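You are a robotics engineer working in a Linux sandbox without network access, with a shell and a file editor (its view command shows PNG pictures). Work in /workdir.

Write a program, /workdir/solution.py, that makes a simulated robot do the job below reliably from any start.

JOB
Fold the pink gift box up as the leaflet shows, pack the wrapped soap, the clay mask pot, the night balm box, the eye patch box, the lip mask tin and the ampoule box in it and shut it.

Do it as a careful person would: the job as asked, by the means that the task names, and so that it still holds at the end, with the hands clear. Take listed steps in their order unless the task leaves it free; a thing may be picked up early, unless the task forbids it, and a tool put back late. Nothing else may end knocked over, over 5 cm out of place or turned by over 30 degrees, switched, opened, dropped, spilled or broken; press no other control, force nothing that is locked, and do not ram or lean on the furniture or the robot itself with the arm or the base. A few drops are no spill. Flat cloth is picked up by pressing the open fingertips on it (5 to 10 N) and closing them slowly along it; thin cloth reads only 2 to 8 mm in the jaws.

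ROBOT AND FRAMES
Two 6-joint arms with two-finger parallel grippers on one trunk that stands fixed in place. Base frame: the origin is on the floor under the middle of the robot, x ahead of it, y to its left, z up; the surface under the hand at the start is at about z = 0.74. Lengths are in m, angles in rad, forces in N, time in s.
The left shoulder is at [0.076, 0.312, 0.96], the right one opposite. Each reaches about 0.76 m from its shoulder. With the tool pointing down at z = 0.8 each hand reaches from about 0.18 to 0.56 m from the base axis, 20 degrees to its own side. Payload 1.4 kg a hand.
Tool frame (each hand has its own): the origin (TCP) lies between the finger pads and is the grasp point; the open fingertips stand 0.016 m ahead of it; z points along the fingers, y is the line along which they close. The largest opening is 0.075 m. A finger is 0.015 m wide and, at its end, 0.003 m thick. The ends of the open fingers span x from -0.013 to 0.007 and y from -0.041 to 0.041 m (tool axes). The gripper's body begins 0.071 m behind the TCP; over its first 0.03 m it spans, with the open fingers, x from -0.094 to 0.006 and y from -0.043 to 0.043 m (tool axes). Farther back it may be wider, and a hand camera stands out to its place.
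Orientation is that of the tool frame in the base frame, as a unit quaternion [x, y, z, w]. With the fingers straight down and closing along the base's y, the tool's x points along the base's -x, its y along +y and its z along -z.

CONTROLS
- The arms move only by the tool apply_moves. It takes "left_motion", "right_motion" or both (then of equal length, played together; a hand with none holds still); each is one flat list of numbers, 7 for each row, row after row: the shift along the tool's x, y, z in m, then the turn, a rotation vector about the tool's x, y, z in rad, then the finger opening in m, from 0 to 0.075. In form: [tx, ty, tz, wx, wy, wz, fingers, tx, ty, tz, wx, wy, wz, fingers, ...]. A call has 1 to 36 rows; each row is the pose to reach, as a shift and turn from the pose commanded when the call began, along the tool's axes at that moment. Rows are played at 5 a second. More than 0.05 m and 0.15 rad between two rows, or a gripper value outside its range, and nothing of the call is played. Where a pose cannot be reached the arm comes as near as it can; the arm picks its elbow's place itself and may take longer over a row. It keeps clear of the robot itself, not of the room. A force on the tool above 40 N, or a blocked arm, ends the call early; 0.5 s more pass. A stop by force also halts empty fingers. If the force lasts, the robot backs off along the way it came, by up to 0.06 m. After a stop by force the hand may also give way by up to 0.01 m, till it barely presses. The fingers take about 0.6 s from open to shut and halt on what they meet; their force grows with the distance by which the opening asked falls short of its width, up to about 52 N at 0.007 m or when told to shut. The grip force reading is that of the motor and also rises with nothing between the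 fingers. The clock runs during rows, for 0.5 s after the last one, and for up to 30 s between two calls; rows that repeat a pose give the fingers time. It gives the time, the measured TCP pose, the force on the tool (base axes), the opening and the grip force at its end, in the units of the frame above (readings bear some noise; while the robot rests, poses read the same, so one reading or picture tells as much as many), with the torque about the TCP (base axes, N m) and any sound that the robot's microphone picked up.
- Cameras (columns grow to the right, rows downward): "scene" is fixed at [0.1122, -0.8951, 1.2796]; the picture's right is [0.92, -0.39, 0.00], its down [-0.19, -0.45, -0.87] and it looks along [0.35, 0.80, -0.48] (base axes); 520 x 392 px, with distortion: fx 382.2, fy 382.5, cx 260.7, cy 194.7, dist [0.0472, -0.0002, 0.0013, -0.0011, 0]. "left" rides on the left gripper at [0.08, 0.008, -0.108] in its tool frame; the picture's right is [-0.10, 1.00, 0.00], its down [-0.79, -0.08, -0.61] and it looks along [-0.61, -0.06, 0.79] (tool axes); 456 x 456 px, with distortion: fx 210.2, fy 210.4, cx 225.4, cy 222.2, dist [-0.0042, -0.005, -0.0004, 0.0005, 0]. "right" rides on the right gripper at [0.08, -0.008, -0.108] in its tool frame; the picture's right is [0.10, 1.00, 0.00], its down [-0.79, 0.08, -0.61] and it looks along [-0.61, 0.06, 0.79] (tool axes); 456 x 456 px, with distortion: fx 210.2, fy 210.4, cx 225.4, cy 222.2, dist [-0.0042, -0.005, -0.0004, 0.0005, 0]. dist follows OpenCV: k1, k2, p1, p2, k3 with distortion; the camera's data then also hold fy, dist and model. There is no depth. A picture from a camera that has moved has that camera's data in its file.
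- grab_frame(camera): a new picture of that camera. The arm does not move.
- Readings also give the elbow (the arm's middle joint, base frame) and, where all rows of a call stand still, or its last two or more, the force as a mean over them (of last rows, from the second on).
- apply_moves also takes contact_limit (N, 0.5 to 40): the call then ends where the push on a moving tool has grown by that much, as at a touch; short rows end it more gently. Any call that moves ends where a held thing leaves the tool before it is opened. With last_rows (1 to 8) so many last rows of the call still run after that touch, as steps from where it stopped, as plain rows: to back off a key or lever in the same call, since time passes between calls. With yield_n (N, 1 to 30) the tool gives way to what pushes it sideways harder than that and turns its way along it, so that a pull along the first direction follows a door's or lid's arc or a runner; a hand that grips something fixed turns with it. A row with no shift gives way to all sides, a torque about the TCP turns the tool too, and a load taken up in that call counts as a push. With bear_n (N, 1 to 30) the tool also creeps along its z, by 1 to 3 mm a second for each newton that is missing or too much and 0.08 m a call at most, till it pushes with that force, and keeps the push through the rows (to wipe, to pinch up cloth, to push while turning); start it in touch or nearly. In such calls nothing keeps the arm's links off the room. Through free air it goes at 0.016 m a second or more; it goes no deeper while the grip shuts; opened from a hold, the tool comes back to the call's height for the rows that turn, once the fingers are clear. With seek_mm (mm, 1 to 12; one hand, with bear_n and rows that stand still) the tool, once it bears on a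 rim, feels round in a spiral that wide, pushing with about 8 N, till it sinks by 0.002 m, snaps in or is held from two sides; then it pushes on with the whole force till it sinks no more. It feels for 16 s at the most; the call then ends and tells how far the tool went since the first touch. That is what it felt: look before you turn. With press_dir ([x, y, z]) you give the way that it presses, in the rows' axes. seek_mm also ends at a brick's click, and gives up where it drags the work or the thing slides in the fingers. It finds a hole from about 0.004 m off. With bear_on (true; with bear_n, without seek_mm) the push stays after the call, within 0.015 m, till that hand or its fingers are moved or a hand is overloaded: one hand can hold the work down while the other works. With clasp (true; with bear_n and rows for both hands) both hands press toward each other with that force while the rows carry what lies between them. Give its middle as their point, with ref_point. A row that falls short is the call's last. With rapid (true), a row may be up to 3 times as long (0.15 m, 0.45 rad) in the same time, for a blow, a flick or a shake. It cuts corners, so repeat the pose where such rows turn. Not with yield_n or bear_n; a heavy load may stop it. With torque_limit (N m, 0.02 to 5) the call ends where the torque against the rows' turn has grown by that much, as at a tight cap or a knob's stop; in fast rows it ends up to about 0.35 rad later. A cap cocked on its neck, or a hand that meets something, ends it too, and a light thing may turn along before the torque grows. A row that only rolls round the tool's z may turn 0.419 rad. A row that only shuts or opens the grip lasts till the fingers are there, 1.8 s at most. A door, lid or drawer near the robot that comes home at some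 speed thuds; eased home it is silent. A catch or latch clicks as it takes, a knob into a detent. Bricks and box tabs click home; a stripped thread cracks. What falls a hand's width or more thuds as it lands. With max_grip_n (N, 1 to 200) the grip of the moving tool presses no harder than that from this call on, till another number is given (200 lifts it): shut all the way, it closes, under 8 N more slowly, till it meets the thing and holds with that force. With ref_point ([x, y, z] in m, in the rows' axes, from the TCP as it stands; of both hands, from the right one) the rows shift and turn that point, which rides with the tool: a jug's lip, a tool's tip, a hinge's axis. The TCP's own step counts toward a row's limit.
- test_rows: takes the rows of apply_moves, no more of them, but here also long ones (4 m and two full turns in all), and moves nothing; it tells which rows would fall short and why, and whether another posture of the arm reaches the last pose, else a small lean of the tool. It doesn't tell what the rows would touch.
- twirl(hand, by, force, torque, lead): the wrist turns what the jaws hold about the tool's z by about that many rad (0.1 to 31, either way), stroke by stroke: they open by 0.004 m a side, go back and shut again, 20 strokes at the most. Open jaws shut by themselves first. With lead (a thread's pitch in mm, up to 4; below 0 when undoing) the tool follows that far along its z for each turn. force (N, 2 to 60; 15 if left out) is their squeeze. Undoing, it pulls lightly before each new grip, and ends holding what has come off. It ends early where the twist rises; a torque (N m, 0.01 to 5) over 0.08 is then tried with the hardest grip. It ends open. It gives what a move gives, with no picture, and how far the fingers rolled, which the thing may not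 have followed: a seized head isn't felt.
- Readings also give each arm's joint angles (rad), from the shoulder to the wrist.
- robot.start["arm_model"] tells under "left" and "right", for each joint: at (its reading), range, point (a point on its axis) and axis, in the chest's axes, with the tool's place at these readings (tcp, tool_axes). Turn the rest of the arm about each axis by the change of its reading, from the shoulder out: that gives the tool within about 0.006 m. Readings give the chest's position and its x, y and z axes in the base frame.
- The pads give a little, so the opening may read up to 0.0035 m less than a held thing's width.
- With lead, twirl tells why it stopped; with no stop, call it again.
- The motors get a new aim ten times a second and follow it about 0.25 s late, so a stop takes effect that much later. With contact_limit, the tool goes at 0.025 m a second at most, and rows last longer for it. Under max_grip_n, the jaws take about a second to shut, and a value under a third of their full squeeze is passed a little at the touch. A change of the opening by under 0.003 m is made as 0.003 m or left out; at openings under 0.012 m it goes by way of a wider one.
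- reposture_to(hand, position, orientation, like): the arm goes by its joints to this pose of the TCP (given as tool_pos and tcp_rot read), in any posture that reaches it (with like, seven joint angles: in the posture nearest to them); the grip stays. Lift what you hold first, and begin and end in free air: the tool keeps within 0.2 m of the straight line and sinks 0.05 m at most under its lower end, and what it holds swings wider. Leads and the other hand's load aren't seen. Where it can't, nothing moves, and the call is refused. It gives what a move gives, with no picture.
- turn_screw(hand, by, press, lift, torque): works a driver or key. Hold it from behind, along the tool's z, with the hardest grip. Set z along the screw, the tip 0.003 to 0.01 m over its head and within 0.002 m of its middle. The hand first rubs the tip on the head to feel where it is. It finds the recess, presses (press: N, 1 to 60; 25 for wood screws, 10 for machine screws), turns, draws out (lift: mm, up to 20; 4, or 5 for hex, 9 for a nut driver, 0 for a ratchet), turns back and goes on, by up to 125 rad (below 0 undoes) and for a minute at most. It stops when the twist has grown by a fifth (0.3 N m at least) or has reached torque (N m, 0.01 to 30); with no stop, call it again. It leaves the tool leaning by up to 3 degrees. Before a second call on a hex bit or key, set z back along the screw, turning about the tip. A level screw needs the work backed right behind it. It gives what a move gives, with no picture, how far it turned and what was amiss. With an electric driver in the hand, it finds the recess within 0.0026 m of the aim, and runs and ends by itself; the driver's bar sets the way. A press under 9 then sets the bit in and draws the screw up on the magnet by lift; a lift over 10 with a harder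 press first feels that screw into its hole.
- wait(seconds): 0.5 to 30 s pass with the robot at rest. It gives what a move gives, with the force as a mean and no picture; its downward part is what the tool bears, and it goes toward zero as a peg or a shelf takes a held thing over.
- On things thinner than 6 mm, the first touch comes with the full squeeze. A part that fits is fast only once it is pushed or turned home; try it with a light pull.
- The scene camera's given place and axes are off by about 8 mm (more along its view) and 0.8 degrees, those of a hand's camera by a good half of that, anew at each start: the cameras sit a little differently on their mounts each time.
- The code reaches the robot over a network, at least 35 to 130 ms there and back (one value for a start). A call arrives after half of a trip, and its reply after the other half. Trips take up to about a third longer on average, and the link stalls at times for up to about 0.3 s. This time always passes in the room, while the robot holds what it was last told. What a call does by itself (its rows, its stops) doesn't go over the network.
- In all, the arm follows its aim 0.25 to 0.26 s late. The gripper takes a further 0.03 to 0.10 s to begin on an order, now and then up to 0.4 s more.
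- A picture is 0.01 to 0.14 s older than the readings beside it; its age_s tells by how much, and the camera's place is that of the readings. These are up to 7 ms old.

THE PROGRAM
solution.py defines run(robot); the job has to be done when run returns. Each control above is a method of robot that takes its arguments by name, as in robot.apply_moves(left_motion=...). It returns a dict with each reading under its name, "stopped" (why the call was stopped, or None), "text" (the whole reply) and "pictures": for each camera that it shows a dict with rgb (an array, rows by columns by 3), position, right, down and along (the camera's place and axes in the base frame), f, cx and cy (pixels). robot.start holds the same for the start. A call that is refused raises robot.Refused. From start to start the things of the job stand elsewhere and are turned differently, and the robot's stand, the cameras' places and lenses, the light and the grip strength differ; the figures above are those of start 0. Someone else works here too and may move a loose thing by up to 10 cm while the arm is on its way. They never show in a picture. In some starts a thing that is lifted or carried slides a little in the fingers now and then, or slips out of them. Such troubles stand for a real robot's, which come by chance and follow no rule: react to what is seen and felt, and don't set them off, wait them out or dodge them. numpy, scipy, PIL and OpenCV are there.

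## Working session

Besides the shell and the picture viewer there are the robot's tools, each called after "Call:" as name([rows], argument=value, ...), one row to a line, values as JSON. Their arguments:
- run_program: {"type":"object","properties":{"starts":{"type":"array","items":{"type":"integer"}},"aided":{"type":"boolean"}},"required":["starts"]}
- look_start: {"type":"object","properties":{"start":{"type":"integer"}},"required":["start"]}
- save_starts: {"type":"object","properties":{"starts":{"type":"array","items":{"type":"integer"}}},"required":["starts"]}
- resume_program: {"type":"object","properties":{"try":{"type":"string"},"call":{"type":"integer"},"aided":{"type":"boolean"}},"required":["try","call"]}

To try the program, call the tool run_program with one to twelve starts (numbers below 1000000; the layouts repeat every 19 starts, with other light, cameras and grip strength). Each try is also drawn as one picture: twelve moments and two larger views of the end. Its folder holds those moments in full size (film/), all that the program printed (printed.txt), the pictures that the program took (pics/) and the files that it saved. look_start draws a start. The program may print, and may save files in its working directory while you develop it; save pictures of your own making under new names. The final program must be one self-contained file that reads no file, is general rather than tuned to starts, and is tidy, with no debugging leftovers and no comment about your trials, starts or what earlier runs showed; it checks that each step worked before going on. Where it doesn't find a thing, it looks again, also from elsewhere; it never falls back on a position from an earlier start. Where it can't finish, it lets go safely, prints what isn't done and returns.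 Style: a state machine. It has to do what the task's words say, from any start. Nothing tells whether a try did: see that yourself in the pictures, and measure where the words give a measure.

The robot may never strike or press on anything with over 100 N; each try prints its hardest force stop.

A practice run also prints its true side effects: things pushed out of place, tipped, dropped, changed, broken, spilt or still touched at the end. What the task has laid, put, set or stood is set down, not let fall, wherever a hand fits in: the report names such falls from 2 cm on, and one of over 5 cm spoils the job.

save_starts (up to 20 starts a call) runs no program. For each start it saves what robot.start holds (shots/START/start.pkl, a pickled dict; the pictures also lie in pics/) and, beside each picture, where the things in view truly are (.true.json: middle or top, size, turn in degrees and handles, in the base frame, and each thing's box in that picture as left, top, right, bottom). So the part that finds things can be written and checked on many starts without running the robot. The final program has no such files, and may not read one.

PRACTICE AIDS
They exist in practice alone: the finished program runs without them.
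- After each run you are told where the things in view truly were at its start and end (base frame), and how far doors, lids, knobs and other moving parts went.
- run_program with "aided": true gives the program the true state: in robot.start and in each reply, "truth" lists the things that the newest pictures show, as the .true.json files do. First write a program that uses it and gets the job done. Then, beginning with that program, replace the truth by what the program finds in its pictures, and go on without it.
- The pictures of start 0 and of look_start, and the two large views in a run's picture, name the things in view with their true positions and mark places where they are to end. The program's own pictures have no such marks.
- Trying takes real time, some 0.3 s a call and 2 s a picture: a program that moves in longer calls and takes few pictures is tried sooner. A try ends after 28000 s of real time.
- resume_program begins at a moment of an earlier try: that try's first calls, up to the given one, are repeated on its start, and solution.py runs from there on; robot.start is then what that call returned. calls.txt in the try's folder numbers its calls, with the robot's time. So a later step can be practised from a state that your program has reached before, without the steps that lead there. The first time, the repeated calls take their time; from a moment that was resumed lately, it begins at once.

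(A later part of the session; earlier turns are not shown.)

```bash
cd /workdir; cat dev/p5_arm.py dev/p5_room.py
```

```text
# ---------------------------------------------------------------- the arms

STIFFNESS = np.array([180.0, 330.0, 160.0, 20.0, 10.0, 10.0])      # of the joints, N m per rad
FLEX = 0.00012                          # m per N that the links give, unseen by the motors
ELBOW_RANGE = (0.6, 2.78)
SLAB = 0.185                            # low down, the hands keep ahead of the robot's base plate
BULK = np.array([[0.08, 0.0, -0.108], [-0.04, 0.05, -0.085], [-0.04, -0.05, -0.085],
                 [-0.04, 0.0, -0.17]])  # camera, ends of the fingers' rail and wrist
RADII = np.array([0.054, 0.054, 0.056, 0.035, 0.035, 0.022, 0.022, 0.04, 0.044])    # of its balls


def arms_apart(first, second):
    """The least gap between one arm's balls at some poses and the other's at some others.
    Axes before those of the poses are kept."""
    between = np.linalg.norm(first[..., :, None, :, None, :] - second[..., None, :, None, :, :],
                             axis=-1)
    return (between - RADII - RADII[:, None]).min((-4, -3, -2, -1))


def touches(poses, width, points, margin):
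    """Whether a hand at any of some poses comes that near to any of some points."""
    poses = np.reshape(poses, (-1, 4, 4))
    x, y, z = np.moveaxis((points - poses[:, None, :3, 3]) @ poses[:, :3, :3], -1, 0)
    back, aside = TIP[2] - z, np.abs(y) - width / 2
    finger = ((back > -margin) & (x < 0.007 + margin) & (x > -0.004 - 0.9 * back - 1.3 * margin)
              & (x > -0.06 - margin) & (aside > -margin)
              & (aside < np.interp(back, [0, 0.03, 0.066], [0.003, 0.006, 0.021]) + margin))
    palm = ((np.abs(back - 0.11) < 0.03 + margin) & (np.abs(x + 0.04) < 0.055 + margin)
            & (np.abs(y) < 0.052 + margin))
    camera = np.hypot(np.hypot(x - np.clip(x, 0, 0.08), y), back - 0.124) < 0.035 + margin
    wrist = (back > 0.11) & (np.hypot(x + 0.035, y) < 0.042 + margin)
    return bool((finger | palm | camera | wrist).any())


class Trouble(Exception):
    """A step can't be done as it was planned."""


class Halt(Trouble):
    """The robot didn't play a move to its end."""


class Slip(Halt):
    """What the fingers held has left them."""


class Arm:
    """Moves one hand along true tool poses."""

    def __init__(self, rig, hand):
        self.rig, self.hand = rig, hand
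        self.kin = Kinematics(rig.robot.start, hand)
        self.aim = self.kin.home            # commanded pose, as the motors see it
        self.width = OPEN                   # commanded opening
        self.goal = self.kin.home           # true pose that was last asked for
        self.trim = np.zeros(3)             # makes up for the joints' friction and sag
        self.mounts = []                    # fits of how the camera sits on the hand

    def get(self, name):
        return self.rig.reading[f"{self.hand}_{name}"]

    def joints(self):
        return np.array(self.get("joint angles"))[Kinematics.JOINTS]

    def read_pose(self):
        return pose(Rotation.from_quat(self.get("tcp_rot")).as_matrix(), self.get("tool_pos"))

    def error(self, q):
        """Twist from the pose that the motors tell to the true one."""
        return self.rig.estimate.arm_error(self.hand, self.kin.jacobian(q))

    def tool(self):
        T = self.read_pose()
        return twisted(T, self.error(self.joints()), T[:3, 3])

    def view(self, picture):
        """A picture of this hand's camera, placed as well as the fingers in it tell."""
        tool, width = self.read_pose(), self.get("gripper_width")
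        if len(self.mounts) < 8:
            twist, share = fit_mount(picture, tool, width)
            if share > 0.7:
                self.mounts.append(twist)
        view = View(picture, self.hand)
        seat = inverse(tool) @ view.pose
        if self.mounts:
            seat = twisted(seat, np.median(self.mounts, 0), seat[:3, 3])
        view.pose = view.given = tool @ seat
        view.pivot, view.gain = tool[:3, 3], Estimate.arm_gain(self.kin.jacobian(self.joints()))
        hide_gripper(view, tool, width)
        return view

    def reaches(self, poses, spare=0.0):
        """Whether the arm can take a pose, or each of an array of them, with room to spare."""
        poses, error = np.asarray(poses), self.rig.estimate.mean[ERRORS[self.hand]]
        q = self.kin.solve(poses - pose(p=error[6:]) + np.eye(4)) - error[:6]
        low, high = self.kin.range.T
        bulk = poses[..., :3, :3] @ BULK.T + poses[..., :3, 3:]
        clear = (bulk[..., 0, :] > SLAB + spare) | (bulk[..., 2, :] > TABLE + 0.16)
        return ((np.minimum(q - low, high - q).min(-1) > 0.08 + 5 * spare) & clear.all(-1)
                & (q[..., 2] > ELBOW_RANGE[0] + 16 * spare) & (q[..., 2] < ELBOW_RANGE[1] - 6 * spare)
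                & (bulk[..., 2, :].min(-1) > TABLE + 0.035))

    def effort(self, poses):
        """How far the joints have to go to each pose."""
        return np.abs((self.kin.solve(poses) - self.joints()) * [2, 2, 2, 1, 1, 0.5]).sum(-1)

    def pressing(self, T, point, force):
        """The pose to ask for so that the tool stands at T while a force acts on it at a point."""
        q = self.kin.solve(T)
        give = self.kin.jacobian(q).T @ np.r_[force, np.cross(point - T[:3, 3], force)] / STIFFNESS
        return self.kin.forward(q - give) @ inverse(self.kin.forward(q)) @ T

    def touch(self, T, force=7.0):
        """Come down to about a pose, till the fingers stand on what is there."""
        self.move(shifted(T, 0.011 * UP), hold=1)
        self.settle()
        free = self.get("force")[2]
        for depth in np.arange(-0.001, 0.012, 0.002):
            self.move(shifted(T, -depth * UP), step=0.006)
            if self.get("force")[2] - free > force:
                break

    def bear(self, T, point, force):
        """Come down to about a pose, and press with that force on a point under the fingers."""
        self.touch(T, 5.0)
        sunk = (self.tool()[2, 3] - T[2, 3]) * UP
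        self.move(self.pressing(shifted(T, sunk), point + sunk, force * UP), step=0.005, hold=1)
        for _ in range(3):
            if self.keep(None, force):
                break
            self.move(hold=1)

    def keep(self, T, force):
        """While pressing down, trim the aim towards that force and towards the place of a pose.
        It tells whether the force was right already."""
        softness = (self.kin.jacobian(self.joints())[2] ** 2 / STIFFNESS).sum() + FLEX
        missing = force + 2 - self.get("force")[2]          # the joints' friction reads as 2 N
        self.trim = self.trim - UP * np.clip(0.4 * missing * softness, -0.003, 0.003)
        if T is not None:
            miss = (T[:3, 3] - self.tool()[:3, 3]) * [1, 1, 0]
            self.trim = self.trim + np.clip(0.7 * miss, -0.008, 0.008)
        return abs(missing) < 4.5

    def move(self, *path, width=None, step=0.04, turn_step=0.13, hold=0, **options):
        """Go through poses, each given alone or with a finger opening."""
        self.width = self.width if width is None else width
        rows = []
        before, opening = self.aim, self.width
        for item in path or [self.goal]:
            self.goal, self.width = item if isinstance(item, tuple) else (item, self.width)
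            error = self.error(self.kin.solve(self.goal))
            after = twisted(self.goal, np.r_[self.trim, 0, 0, 0] - error, self.goal[:3, 3])
            count = max(1, math.ceil(max(np.array(apart(before, after)) / [step, turn_step])))
            rows += [(blend(before, after, t), opening + t * (self.width - opening))
                     for t in np.arange(1, count + 1) / count]
            before, opening = after, self.width
        rows += rows[-1:] * hold
        for first in range(0, len(rows), 36):
            self.play(rows[first:first + 36], options)

    def play(self, rows, options):
        back, flat = inverse(self.aim), []
        for T, width in rows:
            D = back @ T
            flat += [*D[:3, 3], *rot_log(D[:3, :3]), min(max(width, 0.0), OPEN)]
        self.rig.call("apply_moves", **{self.hand + "_motion": [float(x) for x in flat]}, **options)
        self.aim = rows[-1][0]
        stopped = self.rig.reading["stopped"]
        if stopped or "out of reach" in self.rig.reading["text"]:
            for arm in self.rig.arms.values() if stopped else [self]:
                arm.resume()
            kind = Slip if "left the tool" in (stopped or "") else Halt
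            raise kind(f"the {self.hand} hand was stopped: {stopped or 'out of reach'}")

    def resume(self):
        """After a stop the command is where the hand has got to."""
        self.aim, self.goal, self.trim = self.read_pose(), self.tool(), np.zeros(3)

    def settle(self, within=0.0015):
        """In free air, take out what the tool is off its goal."""
        for _ in range(2):
            miss = self.goal[:3, 3] - self.tool()[:3, 3]
            if np.linalg.norm(miss) > 0.02:
                goal = self.goal
                self.resume()
                self.move(goal, hold=1)
            elif np.linalg.norm(miss) > within:
                self.trim = self.trim + 0.8 * miss
                self.move(hold=1)

    def route(self, T, since=None):
        """The way to a pose by the joints, no lower than its lower end where that can be."""
        since = self.goal if since is None else since
        start, end = self.kin.solve([since, T])
        lowest, path = min(since[2, 3], T[2, 3]), []
        for t in np.linspace(0, 1, int(np.abs(end - start).max() / 0.11) + 2)[1:]:
            between = self.kin.forward(start + t * (end - start))
            raised = shifted(between, UP * max(0.0, lowest - between[2, 3]))
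            path.append(raised if self.reaches(raised) else between)
        return path

    def travel(self, T, width=None):
        self.trim = np.zeros(3)
        self.move(*self.route(T), width=width, step=0.048, turn_step=0.145, hold=1)

    @property
    def berth(self):
        """Where the hand waits, over its own base."""
        side = np.sign(self.kin.base[1])
        return tool_at([0.26, 0.38 * side, TABLE + 0.2], axes(-UP, [-1.0, 0.0, 0.0]))

    def lift_off(self):
        """Stop pressing down, without dragging what is under the fingers."""
        here = self.tool()
        self.trim = np.zeros(3)
        self.move(shifted(here, 0.003 * UP), shifted(here, 0.015 * UP), step=0.008)

    def lifted(self, T, height):
        """A pose straight over another, or over it and in where the arm is too short, with the tip
        at least that high."""
        way = max(TABLE + height - carry(T, TIP)[2], 0.0) * UP
        inward = unit((self.kin.base - T[:3, 3]) * [1, 1, 0])
        poses = [shifted(T, way + k * inward) for k in np.arange(0, 0.1, 0.01)]
        good = self.reaches(poses)
        return poses[int(np.argmax(good))] if way.any() and good.any() else T

    def rise(self, height):
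        T = self.lifted(self.goal, height)
        if T is not self.goal:
            self.move(T)

    @property
    def other(self):
        return self.rig.right if self is self.rig.left else self.rig.left

    def gap(self, poses):
        """How near the arm comes to the other one at some poses."""
        return arms_apart(self.kin.balls(poses), self.other.kin.balls([self.other.goal]))

    def back_out(self):
        """From wherever the hand is, open it a little and draw it back and up."""
        self.resume()
        self.move(width=min(self.get("gripper_width") + 0.02, OPEN), hold=2, max_grip_n=200)
        inward = unit((self.kin.base - self.goal[:3, 3]) * [1, 1, 0])
        for way in (0.03 * UP - 0.02 * self.goal[:3, 2], 0.05 * UP):
            poses = [shifted(self.goal, way + k * inward) for k in (0.0, 0.015, 0.04, -0.03)]
            fit = [self.reaches(T) and self.gap([T]) > min(self.gap([self.goal]), 0.01)
                   for T in poses]
            if any(fit) and carry(self.goal, TIP)[2] < TABLE + 0.12:
                self.move(poses[int(np.argmax(fit))])


# ---------------------------------------------------------------- the table

CELL = 0.005
GRID = np.stack(np.meshgrid(np.arange(0.0, 1.0, CELL), np.arange(-1.0, 0.7, CELL), [TABLE],
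                            indexing="ij"), -1)[:, :, 0]


def cells(points):
    return ((np.asarray(points)[..., :2] - GRID[0, 0, :2]) / CELL).round().astype(np.int32)


def opened(mask, size):
    return cv2.morphologyEx(mask.astype(np.uint8), cv2.MORPH_OPEN, np.ones((size, size), np.uint8))


def distances(mask):
    """For each cell of the table's map, how far it is from the nearest cell outside a mask."""
    return cv2.distanceTransform(mask.astype(np.uint8), cv2.DIST_L2, 5) * CELL


class Room:
    """A map of where the table bears the box, and of what is in its way."""

    def __init__(self, view, box):
        """From a picture of the whole table, whose colour is that round the box."""
        pixels, card = view.project(GRID), np.zeros(GRID.shape[:2], np.uint8)
        for polygon in np.split(cells(box.corners())[:, ::-1], CORNER_SPLITS):
            cv2.fillConvexPoly(card, polygon, 1)
        tint, light = view.read(view.tint, pixels), view.read(view.light, pixels)
        off = distances(card == 0)
        ring = (off > 0.015) & (off < 0.1) & (light > 2) & (GRID[..., 0] > box.x - 0.05)
        odd = np.linalg.norm(tint - np.median(tint[ring], 0), axis=-1)
        dark = np.median(light[ring]) - light
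        wood = opened((odd < 0.08) & (dark < 0.6), 5)
        labels = cv2.connectedComponents(wood | (off < 0.025))[1]
        wood &= labels == labels[tuple(cells([box.x, box.y]))]
        table = cv2.fillConvexPoly(np.zeros_like(card), cv2.convexHull(cv2.findNonZero(wood)), 1)
        self.inside = distances(table) - CELL
        things = opened((odd > 0.15) & (off > 0.015) & (self.inside > 0.02), 3)
        things = cv2.morphologyEx(things, cv2.MORPH_CLOSE, np.ones((9, 9), np.uint8))
        self.clear = distances((things == 0) & (GRID[..., 0] > SLAB - 0.03))

    @staticmethod
    def least(field, T, points):
        """The least value of a map under some points, for each of some motions."""
        where = T[:, :2, :3] @ np.asarray(points).T + T[:, :2, 3:] - GRID[0, 0, :2, None]
        i, j = np.clip((where / CELL).round().astype(int), 0,
                       np.array(field.shape)[:, None] - 1).swapaxes(0, 1)
        return field[i, j].min(1)

    def bears(self, T, points, spare):
        return self.least(self.inside, T, points) > spare if len(points) else True

    def spots(self, points):
        """Poses on the table for putting a small thing down, clear of some more points."""
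        free = GRID[::4, ::4][(np.minimum(self.inside, self.clear - 0.015) > 0.045)[::4, ::4]]
        free = free[np.linalg.norm(free[:, None, :2] - points[::3, :2], axis=-1).min(1) > 0.07]
        return places(free[:, :1], free[:, 1:2], np.radians(np.arange(0, 360, 20))).reshape(
            -1, 4, 4) @ pose(p=TABLE * UP)

    def leeway(self, model, T):
        """How far the box stays from other things, for each of some places of it."""
        corners = model.corners()
        return self.least(self.clear, T, np.vstack([corners, (corners + np.roll(corners, 1, 0)) / 2]))

    def passable(self, model, now, shifts):
        """Which shifts of x, y and yaw keep the box on the table and clear of other things."""
        good = np.ones(len(shifts), bool)
        for measure, least in ((lambda T: self.least(self.inside, T, [[0, 0, 0], [0, -0.1, 0]]), 0.05),
                               (lambda T: self.leeway(model, T), 0.02)):
            least = min(least, measure(places(*now)[None])[0])
            for t in (1.0, 0.66, 0.33):
                good[good] = measure(places(*(now + t * shifts[good]).T)) >= least
        return good
```

```bash
cd /workdir; cat dev/p6_rig.py
```

```text
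# ---------------------------------------------------------------- looking and making room

SPOTS = (("lid", -0.2), ("floor", -0.04), ("floor", 0.04), ("front", 0.1), ("inner", 0.165))
TIPS = ((0, 0), (18, 0), (36, 0), (-25, 0), (0, 36), (0, -36), (28, 28), (28, -28))
GAZE = np.array([0.024, 0.0, 0.156])    # middle of what a hand's camera sees best, tool frame


def heading(degrees):
    return np.array([math.cos(math.radians(degrees)), math.sin(math.radians(degrees)), 0.0])


def upright(degrees, tip_forward=0.0, tip_aside=0.0):
    """Fingers down with the camera side towards a heading, or tipped away from the camera,
    or to its side."""
    return axes(-UP, heading(degrees)) @ rot_exp(np.radians([tip_aside, -tip_forward, 0.0]))


def places(x, y, yaw):
    """Motions on the table, as an array of poses."""
    x, y, yaw = np.broadcast_arrays(x, y, yaw)
    T = np.tile(np.eye(4), x.shape + (1, 1))
    T[..., 0, 0], T[..., 0, 1], T[..., 0, 3] = np.cos(yaw), -np.sin(yaw), x
    T[..., 1, 0], T[..., 1, 1], T[..., 1, 3] = np.sin(yaw), np.cos(yaw), y
    return T


class Way:
    """A way of doing a step: the arm, its farthest poses for the box at the origin, what speaks
    against it, and whatever else the step needs."""
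    elbow = 0.0                         # how far the elbow has to be bent at the first pose
    beside = slice(None)                # of the other arm's poses, those that it meets

    def __init__(self, arm, poses, cost=0.0, **details):
        self.arm, self.poses, self.cost = arm, np.array(poses), cost
        self.__dict__.update(details)

    def reached(self, T, spare):
        """For each of some places of the box, whether the arm reaches all of the poses."""
        good = self.arm.kin.solve(T @ self.poses[0])[:, 2] > self.elbow + 8 * spare
        for target in self.poses:
            good[good] = self.arm.reaches(T[good] @ target, spare)
        return good

    def price(self, T):
        return self.cost + 0.3 * self.arm.effort(T @ self.poses[0])


class Rig:
    """The robot with its newest reading, and what it knows of the box and the table."""

    def __init__(self, robot):
        self.robot, self.reading, self.heard = robot, dict(robot.start), ""
        self.estimate, self.room = Estimate(), None
        self.unseen = None                  # the arm and the stroke whose outcome isn't seen yet
        self.arms = {hand: Arm(self, hand) for hand in HANDS}
        self.left, self.right = self.arms.values()

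    def call(self, name, **arguments):
        reply = getattr(self.robot, name)(**arguments)
        self.reading, self.heard = self.reading | reply, self.heard + (reply.get("heard") or "")
        return reply

    def picture(self, camera):
        return self.call("grab_frame", camera=camera)["pictures"][camera]

    @property
    def box(self):
        return self.estimate.box

    @property
    def place(self):
        """Motion from the box at the origin to where it stands."""
        return places(*self.estimate.mean[:3])

    @property
    def model(self):
        """The box as it is folded now, at the origin."""
        return self.box.moved(0, 0, 0)

    def view(self, camera):
        picture = self.picture(camera)
        return View(picture) if camera == "scene" else self.arms[camera].view(picture)

    def face(self, arm, point, avoid=None):
        """Bring a hand's camera over a point, or as near to that as it gets."""
        inward = unit((arm.kin.base - point) * [1, 1, 0])
        ways = [(degrees, tip, back) for degrees in range(0, 360, 15) for tip in (0, 15, 30)
                for back in (0, 0.05, 0.1, 0.15, -0.05)]
        poses = np.array([tool_at(point + back * inward, upright(degrees, tip), GAZE)
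                          for degrees, tip, back in ways])
        cost = arm.effort(poses) + [0.02 * tip + 20 * abs(back) for _, tip, back in ways]
        if avoid is not None:
            cost += 5 * np.maximum(poses[:, :3, 0] @ avoid[:3, 0], 0)
        self.reach(arm, poses[np.argmin(cost + 100 * ~arm.reaches(poses))])

    def look(self, arm, at=(0.0, 0.0), groups=()):
        """Look at the box from over a point of it, and from elsewhere if that doesn't do."""
        self.estimate.loosen(0.01, *CREASES)
        if abs(arm.other.goal[1, 3] - self.box.y) < 0.3:
            self.park(arm.other)
        for attempt in range(4):
            self.face(arm, carry(self.box.frame(), [*at, 0.0]), arm.goal if attempt else None)
            views = [self.view(arm.hand), self.view("scene")]
            if attempt > 1:
                self.estimate.find(views[1])
            if self.estimate.update(views, groups):
                return
            self.estimate.disturb(0.02)
        raise Trouble("the box isn't seen as expected")

    def glance(self, arm):
        """From where a hand is about to work, make sure of where the box stands."""
        before = self.place
        self.estimate.disturb(0.004)
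        seen = self.estimate.update([self.view(arm.hand), self.view("scene")])
        shift, angle = apart(before, self.place)
        if not seen or shift > 0.02 or angle > 0.15:
            raise Trouble("the box isn't where it was")

    def review(self):
        """See what the last stroke has done."""
        if self.unseen:
            arm, stroke = self.unseen
            self.estimate.disturb(0.008)
            self.estimate.loosen(0.07, *[name for name in CREASES if any(
                self.estimate.angle(crease) > 5 for crease in lineage(name)[:-1])])
            self.look(arm, stroke.watched, stroke.outcomes)
            self.unseen = None

    def holds(self, spots=SPOTS, later=()):
        """The ways to press on the box with the shut fingertips, where it lies on the table, clear
        of its panels as they are now and as they will be folded later."""
        model, found = self.model, []
        rims, frames = np.vstack([model.folded(f).rims() for f in ({}, *later)]), model.frames()
        for (name, v), u in itertools.product(spots, (0.0, -0.06, 0.06)):
            if carry(frames[name], [u, v, 0.0])[2] > TABLE + 0.006:
                continue
            point = np.array([u, v, TABLE + CARD])
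            for degrees, tip in itertools.product(range(0, 360, 20), TIPS):
                T = tool_at(point, upright(degrees, *tip))
                if not touches([shifted(T, k * UP) for k in (0, 0.02, 0.04)], 0.0, rims, 0.009):
                    found += [Way(arm, [T, shifted(T, 0.08 * UP)],
                                  0.03 * math.hypot(*tip) + 10 * abs(u), point=point)
                              for arm in self.arms.values()]
        return found

    def team(self, way, helps, T, spare):
        """For a way of doing a step at a place of the box, the best of each group of ways for the
        other hand to help, and what speaks against the whole."""
        balls, price, chosen = way.arm.kin.balls(T @ way.poses), way.price(T), []
        for group in helps:
            group = [other for other in group if other.arm is not way.arm]
            if not group:
                return np.inf, None
            gaps = arms_apart(balls[group[0].beside], way.arm.other.kin.balls(
                T @ np.array([other.poses for other in group])))
            costs = np.where(gaps > 0.012 + spare, 200 * np.maximum(0.05 - gaps, 0)
                             + [other.cost for other in group], np.inf)
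            price += costs.min()
            chosen.append(group[int(np.argmin(costs))])
        return price, (way, *chosen)

    def choose(self, ways, helps, footing, T, spare):
        """The first of some places of the box at which a step can be done, and how."""
        able = (np.array([way.reached(T, spare) for way in ways]) & self.room.bears(T, footing, spare)
                & (self.room.leeway(self.model, T) > 0.012 + spare))
        for k in np.flatnonzero(able.any(0))[:40]:
            near = []
            for group in helps:
                poses = T[k] @ np.array([other.poses for other in group])
                reached = {arm: arm.reaches(poses, spare).all(1) for arm in self.arms.values()}
                near.append([other for n, other in enumerate(group) if reached[other.arm][n]])
            price, team = min((self.team(way, near, T[k], spare)
                               for way in itertools.compress(ways, able[:, k])), key=lambda t: t[0])
            if price < np.inf:
                return k, team
        return None, None

    def station(self, ways, helps=(), footing=()):
        """See to it that the box stands where one of some ways of doing a step is in reach,
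        together with one way of each group of helps, and with the points of footing over the
        table. It gives the best ways, or None if there is no such place."""
        turns = np.radians(np.arange(-64, 65, 8)) if self.handles() else [0.0]
        shifts = np.array(np.meshgrid(np.arange(-0.21, 0.22, 0.015), np.arange(-0.3, 0.31, 0.03),
                                      turns)).reshape(3, -1).T
        shifts = shifts[np.argsort(np.linalg.norm(shifts * [1, 1, 0.2], axis=1))]
        for _ in range(5 if ways and all(helps) else 0):
            for spare in (0.008, 0.0):
                team = self.choose(ways, helps, footing, self.place[None], spare)[1]
                if team:
                    return team
            now = self.estimate.mean[:3]
            goals = now + shifts[self.room.passable(self.model, now, shifts)]
            batches = itertools.product((0.018, 0.01), np.array_split(goals, len(goals) // 100 + 1))
            for spare, batch in batches:
                k, team = self.choose(ways, helps, footing, places(*batch.T), spare)
                if team:
                    self.slide(batch[k])
                    break
            else:
                break
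        return None

    def fly(self, arm, T, width=OPEN, height=0.1):
        """Bring a hand to a pose in free air, as high as it takes to pass over the box."""
        rims = self.box.rims()
        for height in np.arange(height, 0.24, 0.04):
            since, over = arm.lifted(arm.goal, height), arm.lifted(T, height)
            if not touches(arm.route(over, since)[1:-1] or [over], OPEN, rims, 0.015):
                break
        arm.rise(height)
        arm.travel(over, width)
        if over is not T:
            arm.move(T)

    def park(self, arm):
        """Bring a hand to where it waits, after the other one if that is in its way."""
        arm.rise(0.1)
        if arm.gap(arm.route(arm.berth)) < 0:
            self.fly(arm.other, arm.other.berth, arm.other.width)
        self.fly(arm, arm.berth)

    def clear_for(self, arm, poses):
        """Take the other hand out of the way of one that is to go to some poses."""
        if arm.gap(arm.route(poses[0]) + list(poses)) < 0.03:
            self.park(arm.other)

    def reach(self, arm, T, width=OPEN):
        """Bring a hand to a pose over the box."""
        self.clear_for(arm, [T])
        self.fly(arm, T, width, 0.07)

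    def join(self, arm, T, width):
        """Bring a hand to a pose over the box, round the other one, which holds the box."""
        arm.rise(0.1)
        enough = min(0.015, arm.gap([T]) - 0.002, arm.gap([arm.goal]) - 0.002)
        away = unit((arm.kin.base - arm.other.kin.base) + (T - arm.other.goal)[:3, 3] * [3, 3, 0])
        shifts = [far * turn(UP, angle) @ away + up * UP for far in (0.06, 0.12, 0.18)
                  for up in (0.02, 0.08) for angle in (0.0, 0.8, -0.8)]
        detours = [[]] + [[shifted(T, way)] for way in shifts] + [
            [shifted(arm.goal, way), shifted(T, way)] for way in shifts] + [[arm.berth]]
        for stops in detours:
            legs = zip([*stops, T], [arm.goal, *stops])
            if all(arm.reaches(end) and arm.gap(arm.route(end, since)) > enough
                   for end, since in legs):
                break
        for stop in (*stops, T):
            arm.travel(stop, width)

    def pin(self, hold, force=12.0):
        """Press the box on the table, or take it by a side."""
        arm, (T, over) = hold.arm, self.place @ hold.poses
        if hold.point is None:
            self.reach(arm, over, 0.04)
            arm.move(T, step=0.02, hold=1)
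            arm.settle(0.003)
            arm.move(width=0, hold=2, max_grip_n=20)
        else:
            self.reach(arm, over, 0.0)
            arm.bear(T, carry(self.place, hold.point), force)

    def unpin(self, hold):
        if hold.point is None:
            hold.arm.move(width=0.04, hold=1, max_grip_n=200)
        else:
            hold.arm.lift_off()
        hold.arm.move(shifted(hold.arm.goal, 0.065 * UP))

    def let_go(self):
        """After a mishap, bring both hands back to where they wait."""
        for _ in range(3):
            try:
                for arm in self.arms.values():
                    arm.back_out()
                for arm in sorted(self.arms.values(), key=lambda arm: -arm.gap(arm.route(arm.berth))):
                    arm.travel(arm.berth, OPEN)
                return
            except Halt:
                continue

    def handles(self, later=()):
        """The ways to take the box by a side that stands, clear of its other panels as they are
        now and as they will be folded later."""
        model, found = self.model, []
        for name in ("near", "far"):
            angle = math.degrees(model.folds[name])
            own = [panel for panel in PANELS if name in lineage(panel)]
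            rims = np.vstack([model.folded(folds).rims(*own) for folds in ({}, *later)])
            for side, pitch, along in itertools.product(
                    (1, -1) if angle > 70 else (), (0, 18, -18, 35, -35), (0.0, 0.025, -0.025)):
                crease = Crease(model, name, along)
                T = tool_at(crease.at(crease.length - 0.02, angle), crease.grip(angle, side, pitch))
                poses = [T, shifted(T, 0.07 * UP)]
                if (not touches(poses, 0.04, rims, 0.009)
                        and along * (T[:3, 0] @ crease.axis) > -0.001):
                    found += [Way(arm, poses, 0.03 * abs(pitch) + 10 * abs(along), point=None)
                              for arm in self.arms.values()]
        return found

    def slide(self, goal):
        """Move the box on the table, as far towards a goal as one hand gets."""
        now = self.estimate.mean[:3].copy()
        stops = np.linspace(now, goal, int(np.linalg.norm((goal - now) * [1, 1, 0.2]) / 0.012) + 2)
        path, handles = places(*stops.T), self.handles()
        ways = handles or self.holds([("floor", 0.0)])
        counts = [np.cumprod(way.reached(path, 0.0)).sum() for way in ways]
        count, way = max(zip(counts, ways), key=lambda item: (item[0], -item[1].price(path[0])))
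        if count < 2:
            raise Trouble("the box is out of reach")
        self.clear_for(way.arm, path[[0, count // 2, count - 1]] @ way.poses[1])
        (self.haul if handles else self.drag)(way, path[:count])
        self.estimate.mean[:3] = stops[count - 1]
        self.estimate.disturb(0.015)
        self.look(way.arm)

    def haul(self, handle, path):
        """Move the box by a side."""
        self.pin(handle)
        handle.arm.move(*path @ shifted(handle.poses[0], 0.002 * UP), hold=1)
        handle.arm.settle(0.003)
        self.unpin(handle)

    def drag(self, hold, path):
        """Move the box with a fingertip pressed on its floor."""
        arm, point, T = hold.arm, hold.point, hold.poses[0]
        self.pin(hold, 10.0)
        friction = -4 * unit((path[-1] - path[0])[:3, 3])
        for part in np.array_split(path, len(path) // 8 + 1):
            arm.move(*[arm.pressing(P @ T, carry(P, point), 10 * UP + friction) for P in part])
            arm.keep(part[-1] @ T, 10)
        for _ in range(3):
            if apart(path[-1] @ T, arm.tool())[0] > 0.006:
                arm.move(hold=1)
                arm.keep(path[-1] @ T, 10)
        arm.lift_off()
```

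```bash
cd /workdir; cat dev/p7_fold.py dev/p9z_job.py dev/p9_pack.py
```

```text
# ---------------------------------------------------------------- strokes

PAD = 0.003                             # thickness of a fingertip
PRESS = 19.0                            # N with which the claw stands on the card


def raised(box, name):
    """The angle at which a panel's edge stands over its crease."""
    return math.degrees(box.folds[name] + (box.folds["top"] if name == "inner" else 0))


def edge_crease(box, name, between_ears):
    """A panel's crease, at the place where a hand takes its edge."""
    return Crease(box, name, between_ears if name == "inner"
                  else -0.015 * PANELS[name].axis[1] * ("wing" in name))


def kinds_of(leans, pitches):
    """Ways to hold a hand at a crease and what speaks against them: its side, lean and pitch."""
    return {(side, lean, pitch): 0.1 * (abs(lean - leans[0]) + abs(pitch))
            for side in (1, -1) for lean in leans for pitch in pitches}


class Stroke:
    """A hand's work on the box. hover gives the pose and the opening from which it begins, poses
    its farthest poses, and play does it. Afterwards the box is looked at from over the watched
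    point, where each group of outcomes lists the ways that some creases may stand."""
    footing = [(0.0, 0.0, 0.0)]         # points that have to be over the table
    elbow = 0.0

    def expect(self, name, low, high):
        """The stroke leaves a crease between two angles."""
        panel = PANELS[name]
        self.watched = panel.hinge[:2] * [0.33, 0.85]
        self.outcomes = [choices(3.0, **{name: (low, high)})]


def perform(rig, plan, kinds, pins=None, aids=None, arms=None):
    """Make the best of some kinds of a stroke that plan gives for a box and a kind. Meanwhile the
    other hand holds the box down by one of the pins, and helps by one of the aids, if any are
    given. It tells whether there was room for that."""
    strokes = {kind: plan(rig.model, *kind) for kind in kinds}
    ways = [Way(arm, stroke.poses(), kinds[kind], kind=kind, elbow=stroke.elbow)
            for kind, stroke in strokes.items() for arm in arms or rig.arms.values()]
    team = rig.station(ways, [group for group in (pins, aids) if group is not None],
                       strokes[ways[0].kind].footing)
    if not team:
        return False
    way, *helps = team
    arm, stroke = way.arm, plan(rig.box, *way.kind)
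    rig.unseen = arm, stroke
    if pins:
        rig.pin(helps[0], 15.0)
        rig.join(arm, *stroke.hover())
    else:
        rig.clear_for(arm, rig.place @ way.poses)
        rig.reach(arm, *stroke.hover())
    rig.glance(arm)
    plan(rig.box, *way.kind).play(arm, *helps[1 if pins else 0:])
    if pins:
        rig.unpin(helps[0])
    return True


class Claw(Stroke):
    """The hand as a claw for a panel that lies flat: one fingertip stands on the card inside the
    crease, and the other takes the panel's edge by friction and brings it up as the hand rolls."""

    def __init__(self, box, name, side, pitch, roll, elbow):
        self.crease = edge_crease(box, name, side * (0.025 + 0.001 * pitch))
        self.side, self.pitch, self.roll, self.elbow = side, pitch, roll, elbow
        self.inset, self.flat = OPEN - self.crease.length - 0.009, raised(box, name) < 5
        self.footing = [self.crease.at(-0.03, 0), self.crease.at(self.crease.length + 0.015, 0)]
        self.expect(name, 0, raised(box, name) + 40)

    def sole(self, width, share):
        """A point between the inner fingertip (share 0) and the outer one (1), tool frame."""
        return np.array([0.0015 - 0.0055 * np.sign(self.pitch),
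                         self.side * (width / 2 + PAD) * (1 - 2 * share), 0.016])

    def pose(self, roll, width=OPEN, share=0.0, place=None):
        if place is None:
            place = self.crease.at(-self.inset - PAD, 0)
        return tool_at(place, self.crease.grip(90 + roll, self.side, self.pitch),
                       self.sole(width, share))

    def hover(self):
        return shifted(self.pose(0), 0.07 * UP), OPEN

    def poses(self):
        return [self.pose(0), self.hover()[0], self.pose(self.roll, 0.06)]

    def press(self, arm, rolls, share, opening=None, force=PRESS, **options):
        """Roll about the point that the hand stands on, wherever that has got to."""
        now = arm.get("gripper_width")
        place = carry(arm.tool(), self.sole(now, share))
        arm.move(*[arm.pressing(self.pose(roll, opening or now, share, place), place, force * UP)
                   for roll in rolls], turn_step=0.149, **options)
        arm.keep(None, force)

    def bite(self, arm, roll):
        """Stand on the card and close on the edge. At a flat panel both fingertips have to be
        down, and the fingers then stall. It gives the roll at which they do, or None."""
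        share, shut = 0.4 if self.flat else 0.0, self.inset + self.crease.length - 0.005
        self.press(arm, [roll], share)
        for _ in range(4):
            before = arm.tool()[:3, 3]
            arm.move(width=shut, hold=2, max_grip_n=25)
            if not self.flat or arm.get("grip_force") > 8:
                return roll
            outward = (arm.tool()[:3, 3] - before) @ self.crease.out > 0.002
            roll += 1.4 if outward else -1.4
            arm.move(width=OPEN, hold=1)
            self.press(arm, [roll], share)
        return None

    def play(self, arm):
        last = max(r for r in range(self.roll, 49) if r == self.roll or arm.reaches(self.pose(r, 0.06)))
        inward = unit((arm.kin.base - self.crease.point) * [1, 1, 0])
        roll = (-0.8 if self.flat else 1.7) + 1.2 * inward @ self.crease.out    # the arm gives way
        arm.touch(self.pose(roll))
        arm.trim = np.zeros(3)
        level = self.bite(arm, roll)
        if level is not None:
            roll = level + 6
            self.press(arm, [roll], 0, width=self.crease.length - 0.002, max_grip_n=6)
            with contextlib.suppress(Slip):
                while roll < last and arm.get("gripper_width") > self.crease.length:
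                    rolls = np.minimum(roll + np.array([6.5, 13]), last)
                    roll = rolls[-1]
                    self.press(arm, np.unique(rolls), 0)
        arm.width = arm.get("gripper_width")
        self.press(arm, [roll], 0.4 * (level is None), OPEN, 8, width=OPEN, max_grip_n=200)
        arm.trim, place = np.zeros(3), carry(arm.tool(), self.sole(OPEN, 0))
        arm.move(self.pose(roll, place=place + 0.012 * UP), self.pose(0, place=place + 0.08 * UP),
                 step=0.02)


def claw_up(rig, name, attempt):
    """Bring a flat panel's edge off the table, with as long a roll as there is room for."""
    pitches = np.roll([8, -8], attempt)
    return any(perform(rig, lambda box, *kind: Claw(box, name, *kind),
                       {(side, pitch, roll, elbow): 20 * k - 5 * side
                        for k, pitch in enumerate(pitches) for side in (1, -1)}, arms=[rig.right])
               for roll, elbow in ((42, 1.15), (34, 1.0), (26, 0.8)))


class Pinch(Stroke):
    """The hand holds a panel by its faces, over its edge, and swings it about the crease."""
    LIFT = 0.005                        # the crease is held a little off the table

    def __init__(self, box, name, side, pitch, last):
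        self.crease, self.angle = edge_crease(box, name, 0.0), raised(box, name)
        self.side, self.pitch, self.last = side, pitch, last
        self.first = float(np.clip(52 + self.angle, 55, max(self.angle, 90)))
        edge = self.crease.at(self.crease.length, self.angle)
        room = (edge[2] - TABLE - 0.003) / self.crease.way(self.first)[2]
        self.depth = min(room - 0.006 * abs(math.sin(math.radians(pitch))), 0.02)
        self.footing = [self.crease.at(-0.02, 0)]
        self.expect(name, 0, 100)

    def pose(self, angle, lift=0.0, aside=0.0):
        """With the panel's edge between the fingers, at an angle of the panel."""
        R = self.crease.grip(max(angle, self.first), self.side, self.pitch)
        edge = self.crease.at(self.crease.length, angle) + lift * UP
        return tool_at(edge - self.depth * self.crease.way(max(angle, self.first))
                       + aside * R[:, 1] * self.side, R)

    def approach(self):
        """Over the edge and round it, with the outer finger just clear of it."""
        T = self.pose(self.angle, aside=0.008)
        ends = carry(T, [[x, y, TIP[2]] for x in (-0.004, 0.007) for y in (-0.025, 0.025)])
        T = shifted(T, UP * max(TABLE + 0.003 - ends[:, 2].min(), 0.0))
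        return [shifted(T, 0.075 * UP), shifted(T, 0.015 * UP - 0.012 * T[:3, 2]), T]

    def hover(self):
        return self.approach()[0], 0.044

    def poses(self):
        return self.approach() + [self.pose(a, self.LIFT)
                                  for a in np.linspace(self.first, self.last, 5)]

    def play(self, arm):
        _, near, T = self.approach()
        arm.move(near, hold=1)
        arm.settle()
        arm.move(T, step=0.01)
        arm.move((self.pose(self.angle), 0.012), step=0.004)
        arm.move(width=0, hold=2, max_grip_n=12)
        angles = np.linspace(self.angle, self.last, int(abs(self.last - self.angle) / 8) + 2)
        arm.move(*[self.pose(a, self.LIFT * min(k / 3, 1)) for k, a in enumerate(angles)][1:],
                 hold=2, max_grip_n=35)
        rest = max(0.53 * self.last + 3, self.first)
        arm.move(*[self.pose(a, 0.5 * self.LIFT) for a in np.linspace(self.last, rest, 8)[1:]])
        arm.move(width=0.04, hold=1, max_grip_n=200)
        arm.move(shifted(arm.goal, 0.04 * self.crease.way(rest)))


def swing_up(rig, name, *lasts):
    """Pinch a panel whose edge is off the table and fold it to the first of some angles that
    there is room for."""
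    return any(perform(rig, lambda box, *kind: Pinch(box, name, *kind),
                       {(side, pitch, last): 0.3 * abs(pitch) for side in (1, -1)
                        for pitch in (0, 15, -15, 28, -28)}, arms=[rig.right]) for last in lasts)


class Clamp(Stroke):
    """One fingertip stands on the card behind a panel that is up, and the other one lays the
    panel down flat towards it."""
    RADIUS = 0.027                      # of the place where the outer fingertip pushes

    def __init__(self, box, name, side, pitch):
        self.crease, self.side, self.pitch = edge_crease(box, name, 0.0), side, pitch
        self.inset = self.crease.length + 0.005
        self.place = self.crease.at(-self.inset - PAD, 0)
        self.footing = [self.place]
        self.expect(name, 20, 110)

    def pose(self, roll, width, place):
        sole = [0.0015 - 0.0055 * np.sign(self.pitch), self.side * (width / 2 + PAD), TIP[2]]
        return tool_at(place, self.crease.grip(90 + roll, self.side, self.pitch), sole), width

    def at(self, angle, place):
        """With the outer fingertip on the panel at an angle of it."""
        out, up, _ = self.RADIUS * heading(angle) + [self.inset, 0, 0]
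        return self.pose(math.degrees(math.atan2(up, out)), math.hypot(out, up), place)

    def poses(self):
        T = self.pose(7, OPEN, self.place)[0]
        return [shifted(T, 0.014 * self.crease.out + z * UP) for z in (0.08, 0.011)] + [T] + [
            self.at(angle, self.place)[0] for angle in (90, 125, 180)]

    def hover(self):
        return self.poses()[0], OPEN

    def play(self, arm):
        over, beside, T = self.poses()[:3]
        arm.move(beside, step=0.025)
        arm.bear(T, self.place, 10.0)
        place = self.place + (arm.tool()[2, 3] - T[2, 3]) * UP
        rows = [self.pose(20, OPEN, place)] + [self.at(a, place) for a in range(60, 186, 8)]
        path = [(arm.pressing(T, place, 10 * UP), width) for T, width in rows]
        arm.move(*path, hold=4, max_grip_n=15)
        arm.move(*path[::-1], max_grip_n=200)
        arm.lift_off()
        arm.move(over)


def clamp_down(rig, name):
    return perform(rig, lambda box, *kind: Clamp(box, name, *kind),
                   {(side, pitch): 0.1 * abs(pitch) for side in (1, -1)
                    for pitch in (0, 12, -12, 24, -24)}, arms=[rig.right])


class Scoop(Stroke):
    """The pad of one open finger takes a panel's edge, which is off the table, and carries it round
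    the crease; past the upright, the fingertip presses the panel down."""

    def __init__(self, box, name, side, lean, pitch):
        self.crease = edge_crease(box, name, side * (0.012 + 0.0005 * pitch))
        self.side, self.axes = side, self.crease.grip(90 - lean, side, pitch)
        self.first, self.last = raised(box, name), 168 if name == "inner" else 172
        self.depth = min(self.crease.at(self.crease.length, self.first)[2] - TABLE - 0.004, 0.012)
        self.expect(name, 0, 110)

    def pose(self, angle, push=0.0):
        crease = self.crease
        depth = np.interp(angle, [self.first, max(70, self.first + 1)], [self.depth, 0.012])
        return tool_at(crease.at(crease.length, angle) - depth * crease.way(max(angle, 90))
                       - push * crease.out, self.axes, [0.0015, -self.side * OPEN / 2, TIP[2]])

    def approach(self):
        return [shifted(self.pose(self.first, -0.012), z * UP) for z in (0.075, 0.006, 0.0)]

    def hover(self):
        return self.approach()[0], OPEN

    def path(self):
        angles = np.linspace(self.first, self.last, int((self.last - self.first) / 7) + 2)
        pushes = np.interp(angles, [30, 60, 120, 160], [0.014, 0.008, 0.006, 0.0])
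        return list(map(self.pose, angles, pushes))

    def retreat(self):
        """Let the panel come back to where it stays."""
        return [*map(self.pose, np.linspace(self.last, 88, 9)[1:]), self.pose(88, -0.006),
                shifted(self.pose(88, -0.006), 0.05 * UP)]

    def poses(self):
        return self.approach()[::2] + self.path()[::-5] + self.retreat()[-1:]

    def play(self, arm):
        _, near, down = self.approach()
        arm.move(near, step=0.025, hold=1)
        arm.settle()
        arm.move(down, self.path()[0], step=0.01, hold=1)
        arm.move(*self.path(), hold=10)
        arm.move(*self.retreat())


def scoop_side(rig, name):
    return perform(rig, lambda box, *kind: Scoop(box, name, *kind), kinds_of((15, 7), (0, 15, -15)),
                   rig.holds(later=[{name: math.radians(a)} for a in (90, 125, 172)]))


# ---------------------------------------------------------------- the job

SIDES = ("near", "far")
EARS = [f"{side} {end} ear" for end in ("front", "back") for side in SIDES]


class Job:
    """The state machine. Each state judges by what was last seen whether its part is done. If it
    is, it names the next state; if not, it makes one stroke, whose outcome is looked at."""

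    STATES = (("find the box", "survey", 4),        # its part, its method, its turns at most
              ("raise the sides", "sides", 24),
              ("fold the ears in", "ears", 16),
              ("fold the front wall over", "front_wall", 22),
              ("fold the lid's wings and flap", "lid_tabs", 40),
              ("raise the back wall", "back_wall", 5),
              ("pack the goods", "pack", 30),
              ("shut the lid", "shut", 6))

    def __init__(self, robot):
        self.rig, self.items = Rig(robot), goods()
        self.waiting, self.turns = list(self.STATES), 0

    def run(self):
        while self.waiting and self.turns <= self.waiting[0][2]:
            self.take_turn()
        self.rig.let_go()
        left = ", ".join(part for part, _, _ in self.waiting)
        print(f"Not done: {left}." if left else "The box is packed and shut.")

    def take_turn(self):
        part, state, _ = self.waiting[0]
        try:
            self.rig.review()
            if getattr(self, state)():
                self.waiting, self.turns = self.waiting[1:], 0
                return
        except Trouble as trouble:
            print(f"{part}: {trouble}")
            self.rig.let_go()
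        self.turns += 1

    def angle(self, name):
        return raised(self.rig.box, name)

    @staticmethod
    def need(made):
        if not made:
            raise Trouble("there is no room for the next stroke")

    def survey(self):
        rig = self.rig
        view = View(rig.robot.start["pictures"]["scene"]) if not self.turns else rig.view("scene")
        if not rig.estimate.find(view):
            raise Trouble("the box isn't in sight")
        rig.estimate.update([view])
        rig.look(rig.right)
        view.correct(rig.estimate.mean[ERRORS["scene"]])
        rig.room = Room(view, rig.box)
        return True

    def sides(self):
        for name in SIDES:
            if self.angle(name) < 82:
                return self.need(scoop_side(self.rig, name) if self.angle(name) > 11
                                 else claw_up(self.rig, name, self.turns))
        return True

    def ears(self):
        for name in EARS:
            if self.angle(name) < 68:
                return self.need(fork_ear(self.rig, name))
            if "back" in name and self.angle(name) < 87:
                return self.need(squeeze_ear(self.rig, name))
        return True

    def front_wall(self):
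        wall, bend = self.angle("front"), self.angle("inner")
        if wall > 80 and bend > 165:
            return True
        return self.need(tuck_front(self.rig) if wall > 20 and bend > 50
                         else lift_front(self.rig) if bend > 70
                         else scoop_inner(self.rig) if bend > 11
                         else claw_up(self.rig, "inner", self.turns))

    def lid_tabs(self):
        for name, least, lasts in (("near wing", 87, (136, 126, 116)),
                                   ("far wing", 87, (136, 126, 116)), ("flap", 35, (96,))):
            angle = self.angle(name)
            if angle < least:
                return self.need(clamp_down(self.rig, name) if angle > 55
                                 else angle > 14 and swing_up(self.rig, name, *lasts)
                                 or claw_up(self.rig, name, self.turns))
        return True

    def back_wall(self):
        return self.angle("back") + self.angle("lid") > 12 or self.need(hoist_back(self.rig))

    def pack(self):
        return True

    def shut(self):
        return self.angle("back") + self.angle("lid") > 172 or self.need(shut_lid(self.rig))


def run(robot):
    Job(robot).run()


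# ---------------------------------------------------------------- packing

PINCH = np.array([-0.001, 0.0, 0.009])  # where the pads hold a thing, tool frame
CARRY = 0.075                           # height at which things are carried


class Item:
    """A thing to pack: its size and its place in the box in mm, and where it was last seen, as
    the pose of the middle of its bottom."""

    def __init__(self, name, size, is_round, slot):
        self.name, self.size, self.is_round = name, np.array(size) / 1000, is_round
        self.slot, self.place = np.array([*slot, 0]) / 1000 + (TABLE + CARD) * UP, None
        corners = np.array([[1, 1, 0], [-1, 1, 0], [-1, -1, 0], [1, -1, 0]])
        ring = ([heading(a) for a in range(0, 360, 12)] if is_round
                else np.linspace(corners, np.roll(corners, 1, 0), 10).reshape(-1, 3))
        self.rim = (np.array(ring) / 2 + UP) * self.size

    def slots(self):
        """The ways that it may lie in the box at the origin, with its length along v."""
        step = 15 if self.is_round else 90 if self.size[0] == self.size[1] else 180
        return np.array([pose(turn(UP, math.radians(a)), self.slot) for a in range(90, 450, step)])

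    def grips(self, arms):
        """The ways to take it from above; far off, the hand leans and takes its near end."""
        found = []
        for degrees in range(0, 360, 15 if self.is_round else 90):
            for pitch, near in ((0, 0), (10, 0), (20, 0), (30, 0), (37, 0), (40, 0.01), (43, 0.014)):
                if not (near and self.is_round):
                    width = self.size[int(degrees % 180 == 0)]
                    T = tool_at(near * heading(degrees) + (0.014 + 0.0001 * pitch) * UP,
                                upright(degrees, pitch), PINCH)
                    over = shifted(T, (CARRY - 0.005) * UP + 0.0005 * pitch * heading(degrees))
                    found += [Way(arm, [T, over], 0.05 * pitch + 50 * width, width=width)
                              for arm in arms]
        return found


def crowding(grip, T, points, play):
    """What speaks against a grip on a thing at some place, with points of other things round it."""
    poses = [blend(*(T @ grip.poses), t) for t in (0.0, 0.25, 0.5, 1.0)]
    near = [touches(poses, width, points, margin) for margin in (0.0, 0.003, 0.006)
            for width in [min(grip.width + play, OPEN)]]
    return np.inf if near[0] else 3.0 * near[1] + 1.0 * near[2]


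def plan_carry(rig, item, items):
    """A grip and a goal for a thing: its place in the box or, if no one grip does for that, a
    place on the table from where it can be taken again."""
    rims = np.vstack([rig.box.rims()] + [carry(other.place, other.rim) for other in items
                                         if other is not item and other.place is not None])
    grips, slots = item.grips(rig.arms.values()), rig.place @ item.slots()
    takes = {grip: grip.price(item.place) + crowding(grip, item.place, rims, 0.016)
             for grip in grips if grip.reached(item.place[None], 0.0)[0]}
    takes = {grip: cost for grip, cost in takes.items() if cost < np.inf}

    def puts(grips):
        found = [(crowding(grip, T, rims, 0.004), grip, T)
                 for grip in grips for T in slots[grip.reached(slots, 0.003)]]
        return [put for put in found if put[0] < np.inf]
    direct = puts(takes)
    if direct:
        return min(direct, key=lambda put: put[0] + takes[put[1]])[1:] + (True,)
    later = {grip for cost, grip, _ in puts(grips[:14] if item.is_round else grips)}
    if item.is_round:
        later = [grip for grip in grips if any(
            grip.arm is other.arm and grip.cost == other.cost for other in later)]
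    spots = rig.room.spots(rims)
    spots = spots[np.any([grip.reached(spots, 0.012) for grip in later], 0)] if later else spots[:0]
    spots = spots[np.argsort(np.linalg.norm(spots[:, :2, 3] - [rig.box.x, rig.box.y + 0.1], axis=1))]
    for grip in sorted(takes, key=takes.get):
        for T in spots[grip.reached(spots, 0.008)]:
            if crowding(grip, T, rims, 0.03) == 0:
                return grip, T, False
    raise Trouble(f"the {item.name} can't be brought to the box")


def take(rig, item, grip):
    arm, (T, over) = grip.arm, item.place @ grip.poses
    arm.move(blend(T, over, 0.35), width=min(grip.width + 0.02, OPEN), step=0.025, hold=1)
    arm.settle()
    arm.move(T, step=0.012, hold=1)
    arm.move(width=0, hold=2, max_grip_n=10)
    arm.move(blend(T, over, 0.3), over, step=0.02)


def put(rig, grip, goal):
    arm, (T, over) = grip.arm, goal @ grip.poses
    rig.reach(arm, over, 0.0)
    arm.move(blend(T, over, 0.4), step=0.025, hold=1)
    arm.settle()
    arm.move(T, step=0.012, hold=1)
    arm.move(width=grip.width + 0.005, hold=2, max_grip_n=200)
    arm.move(blend(T, over, 0.3), over, step=0.02)


def goods():
    return [Item("lip mask tin", (42, 42, 18), True, (0, 31)),
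            Item("eye patch box", (56, 44, 20), False, (54, -31)),
            Item("clay mask pot", (46, 46, 22), True, (-55, 31)),
            Item("wrapped soap", (60, 42, 22), False, (-54, -31)),
            Item("night balm box", (46, 46, 22), False, (55, 31)),
            Item("ampoule box", (60, 34, 18), False, (0, -31))]
```

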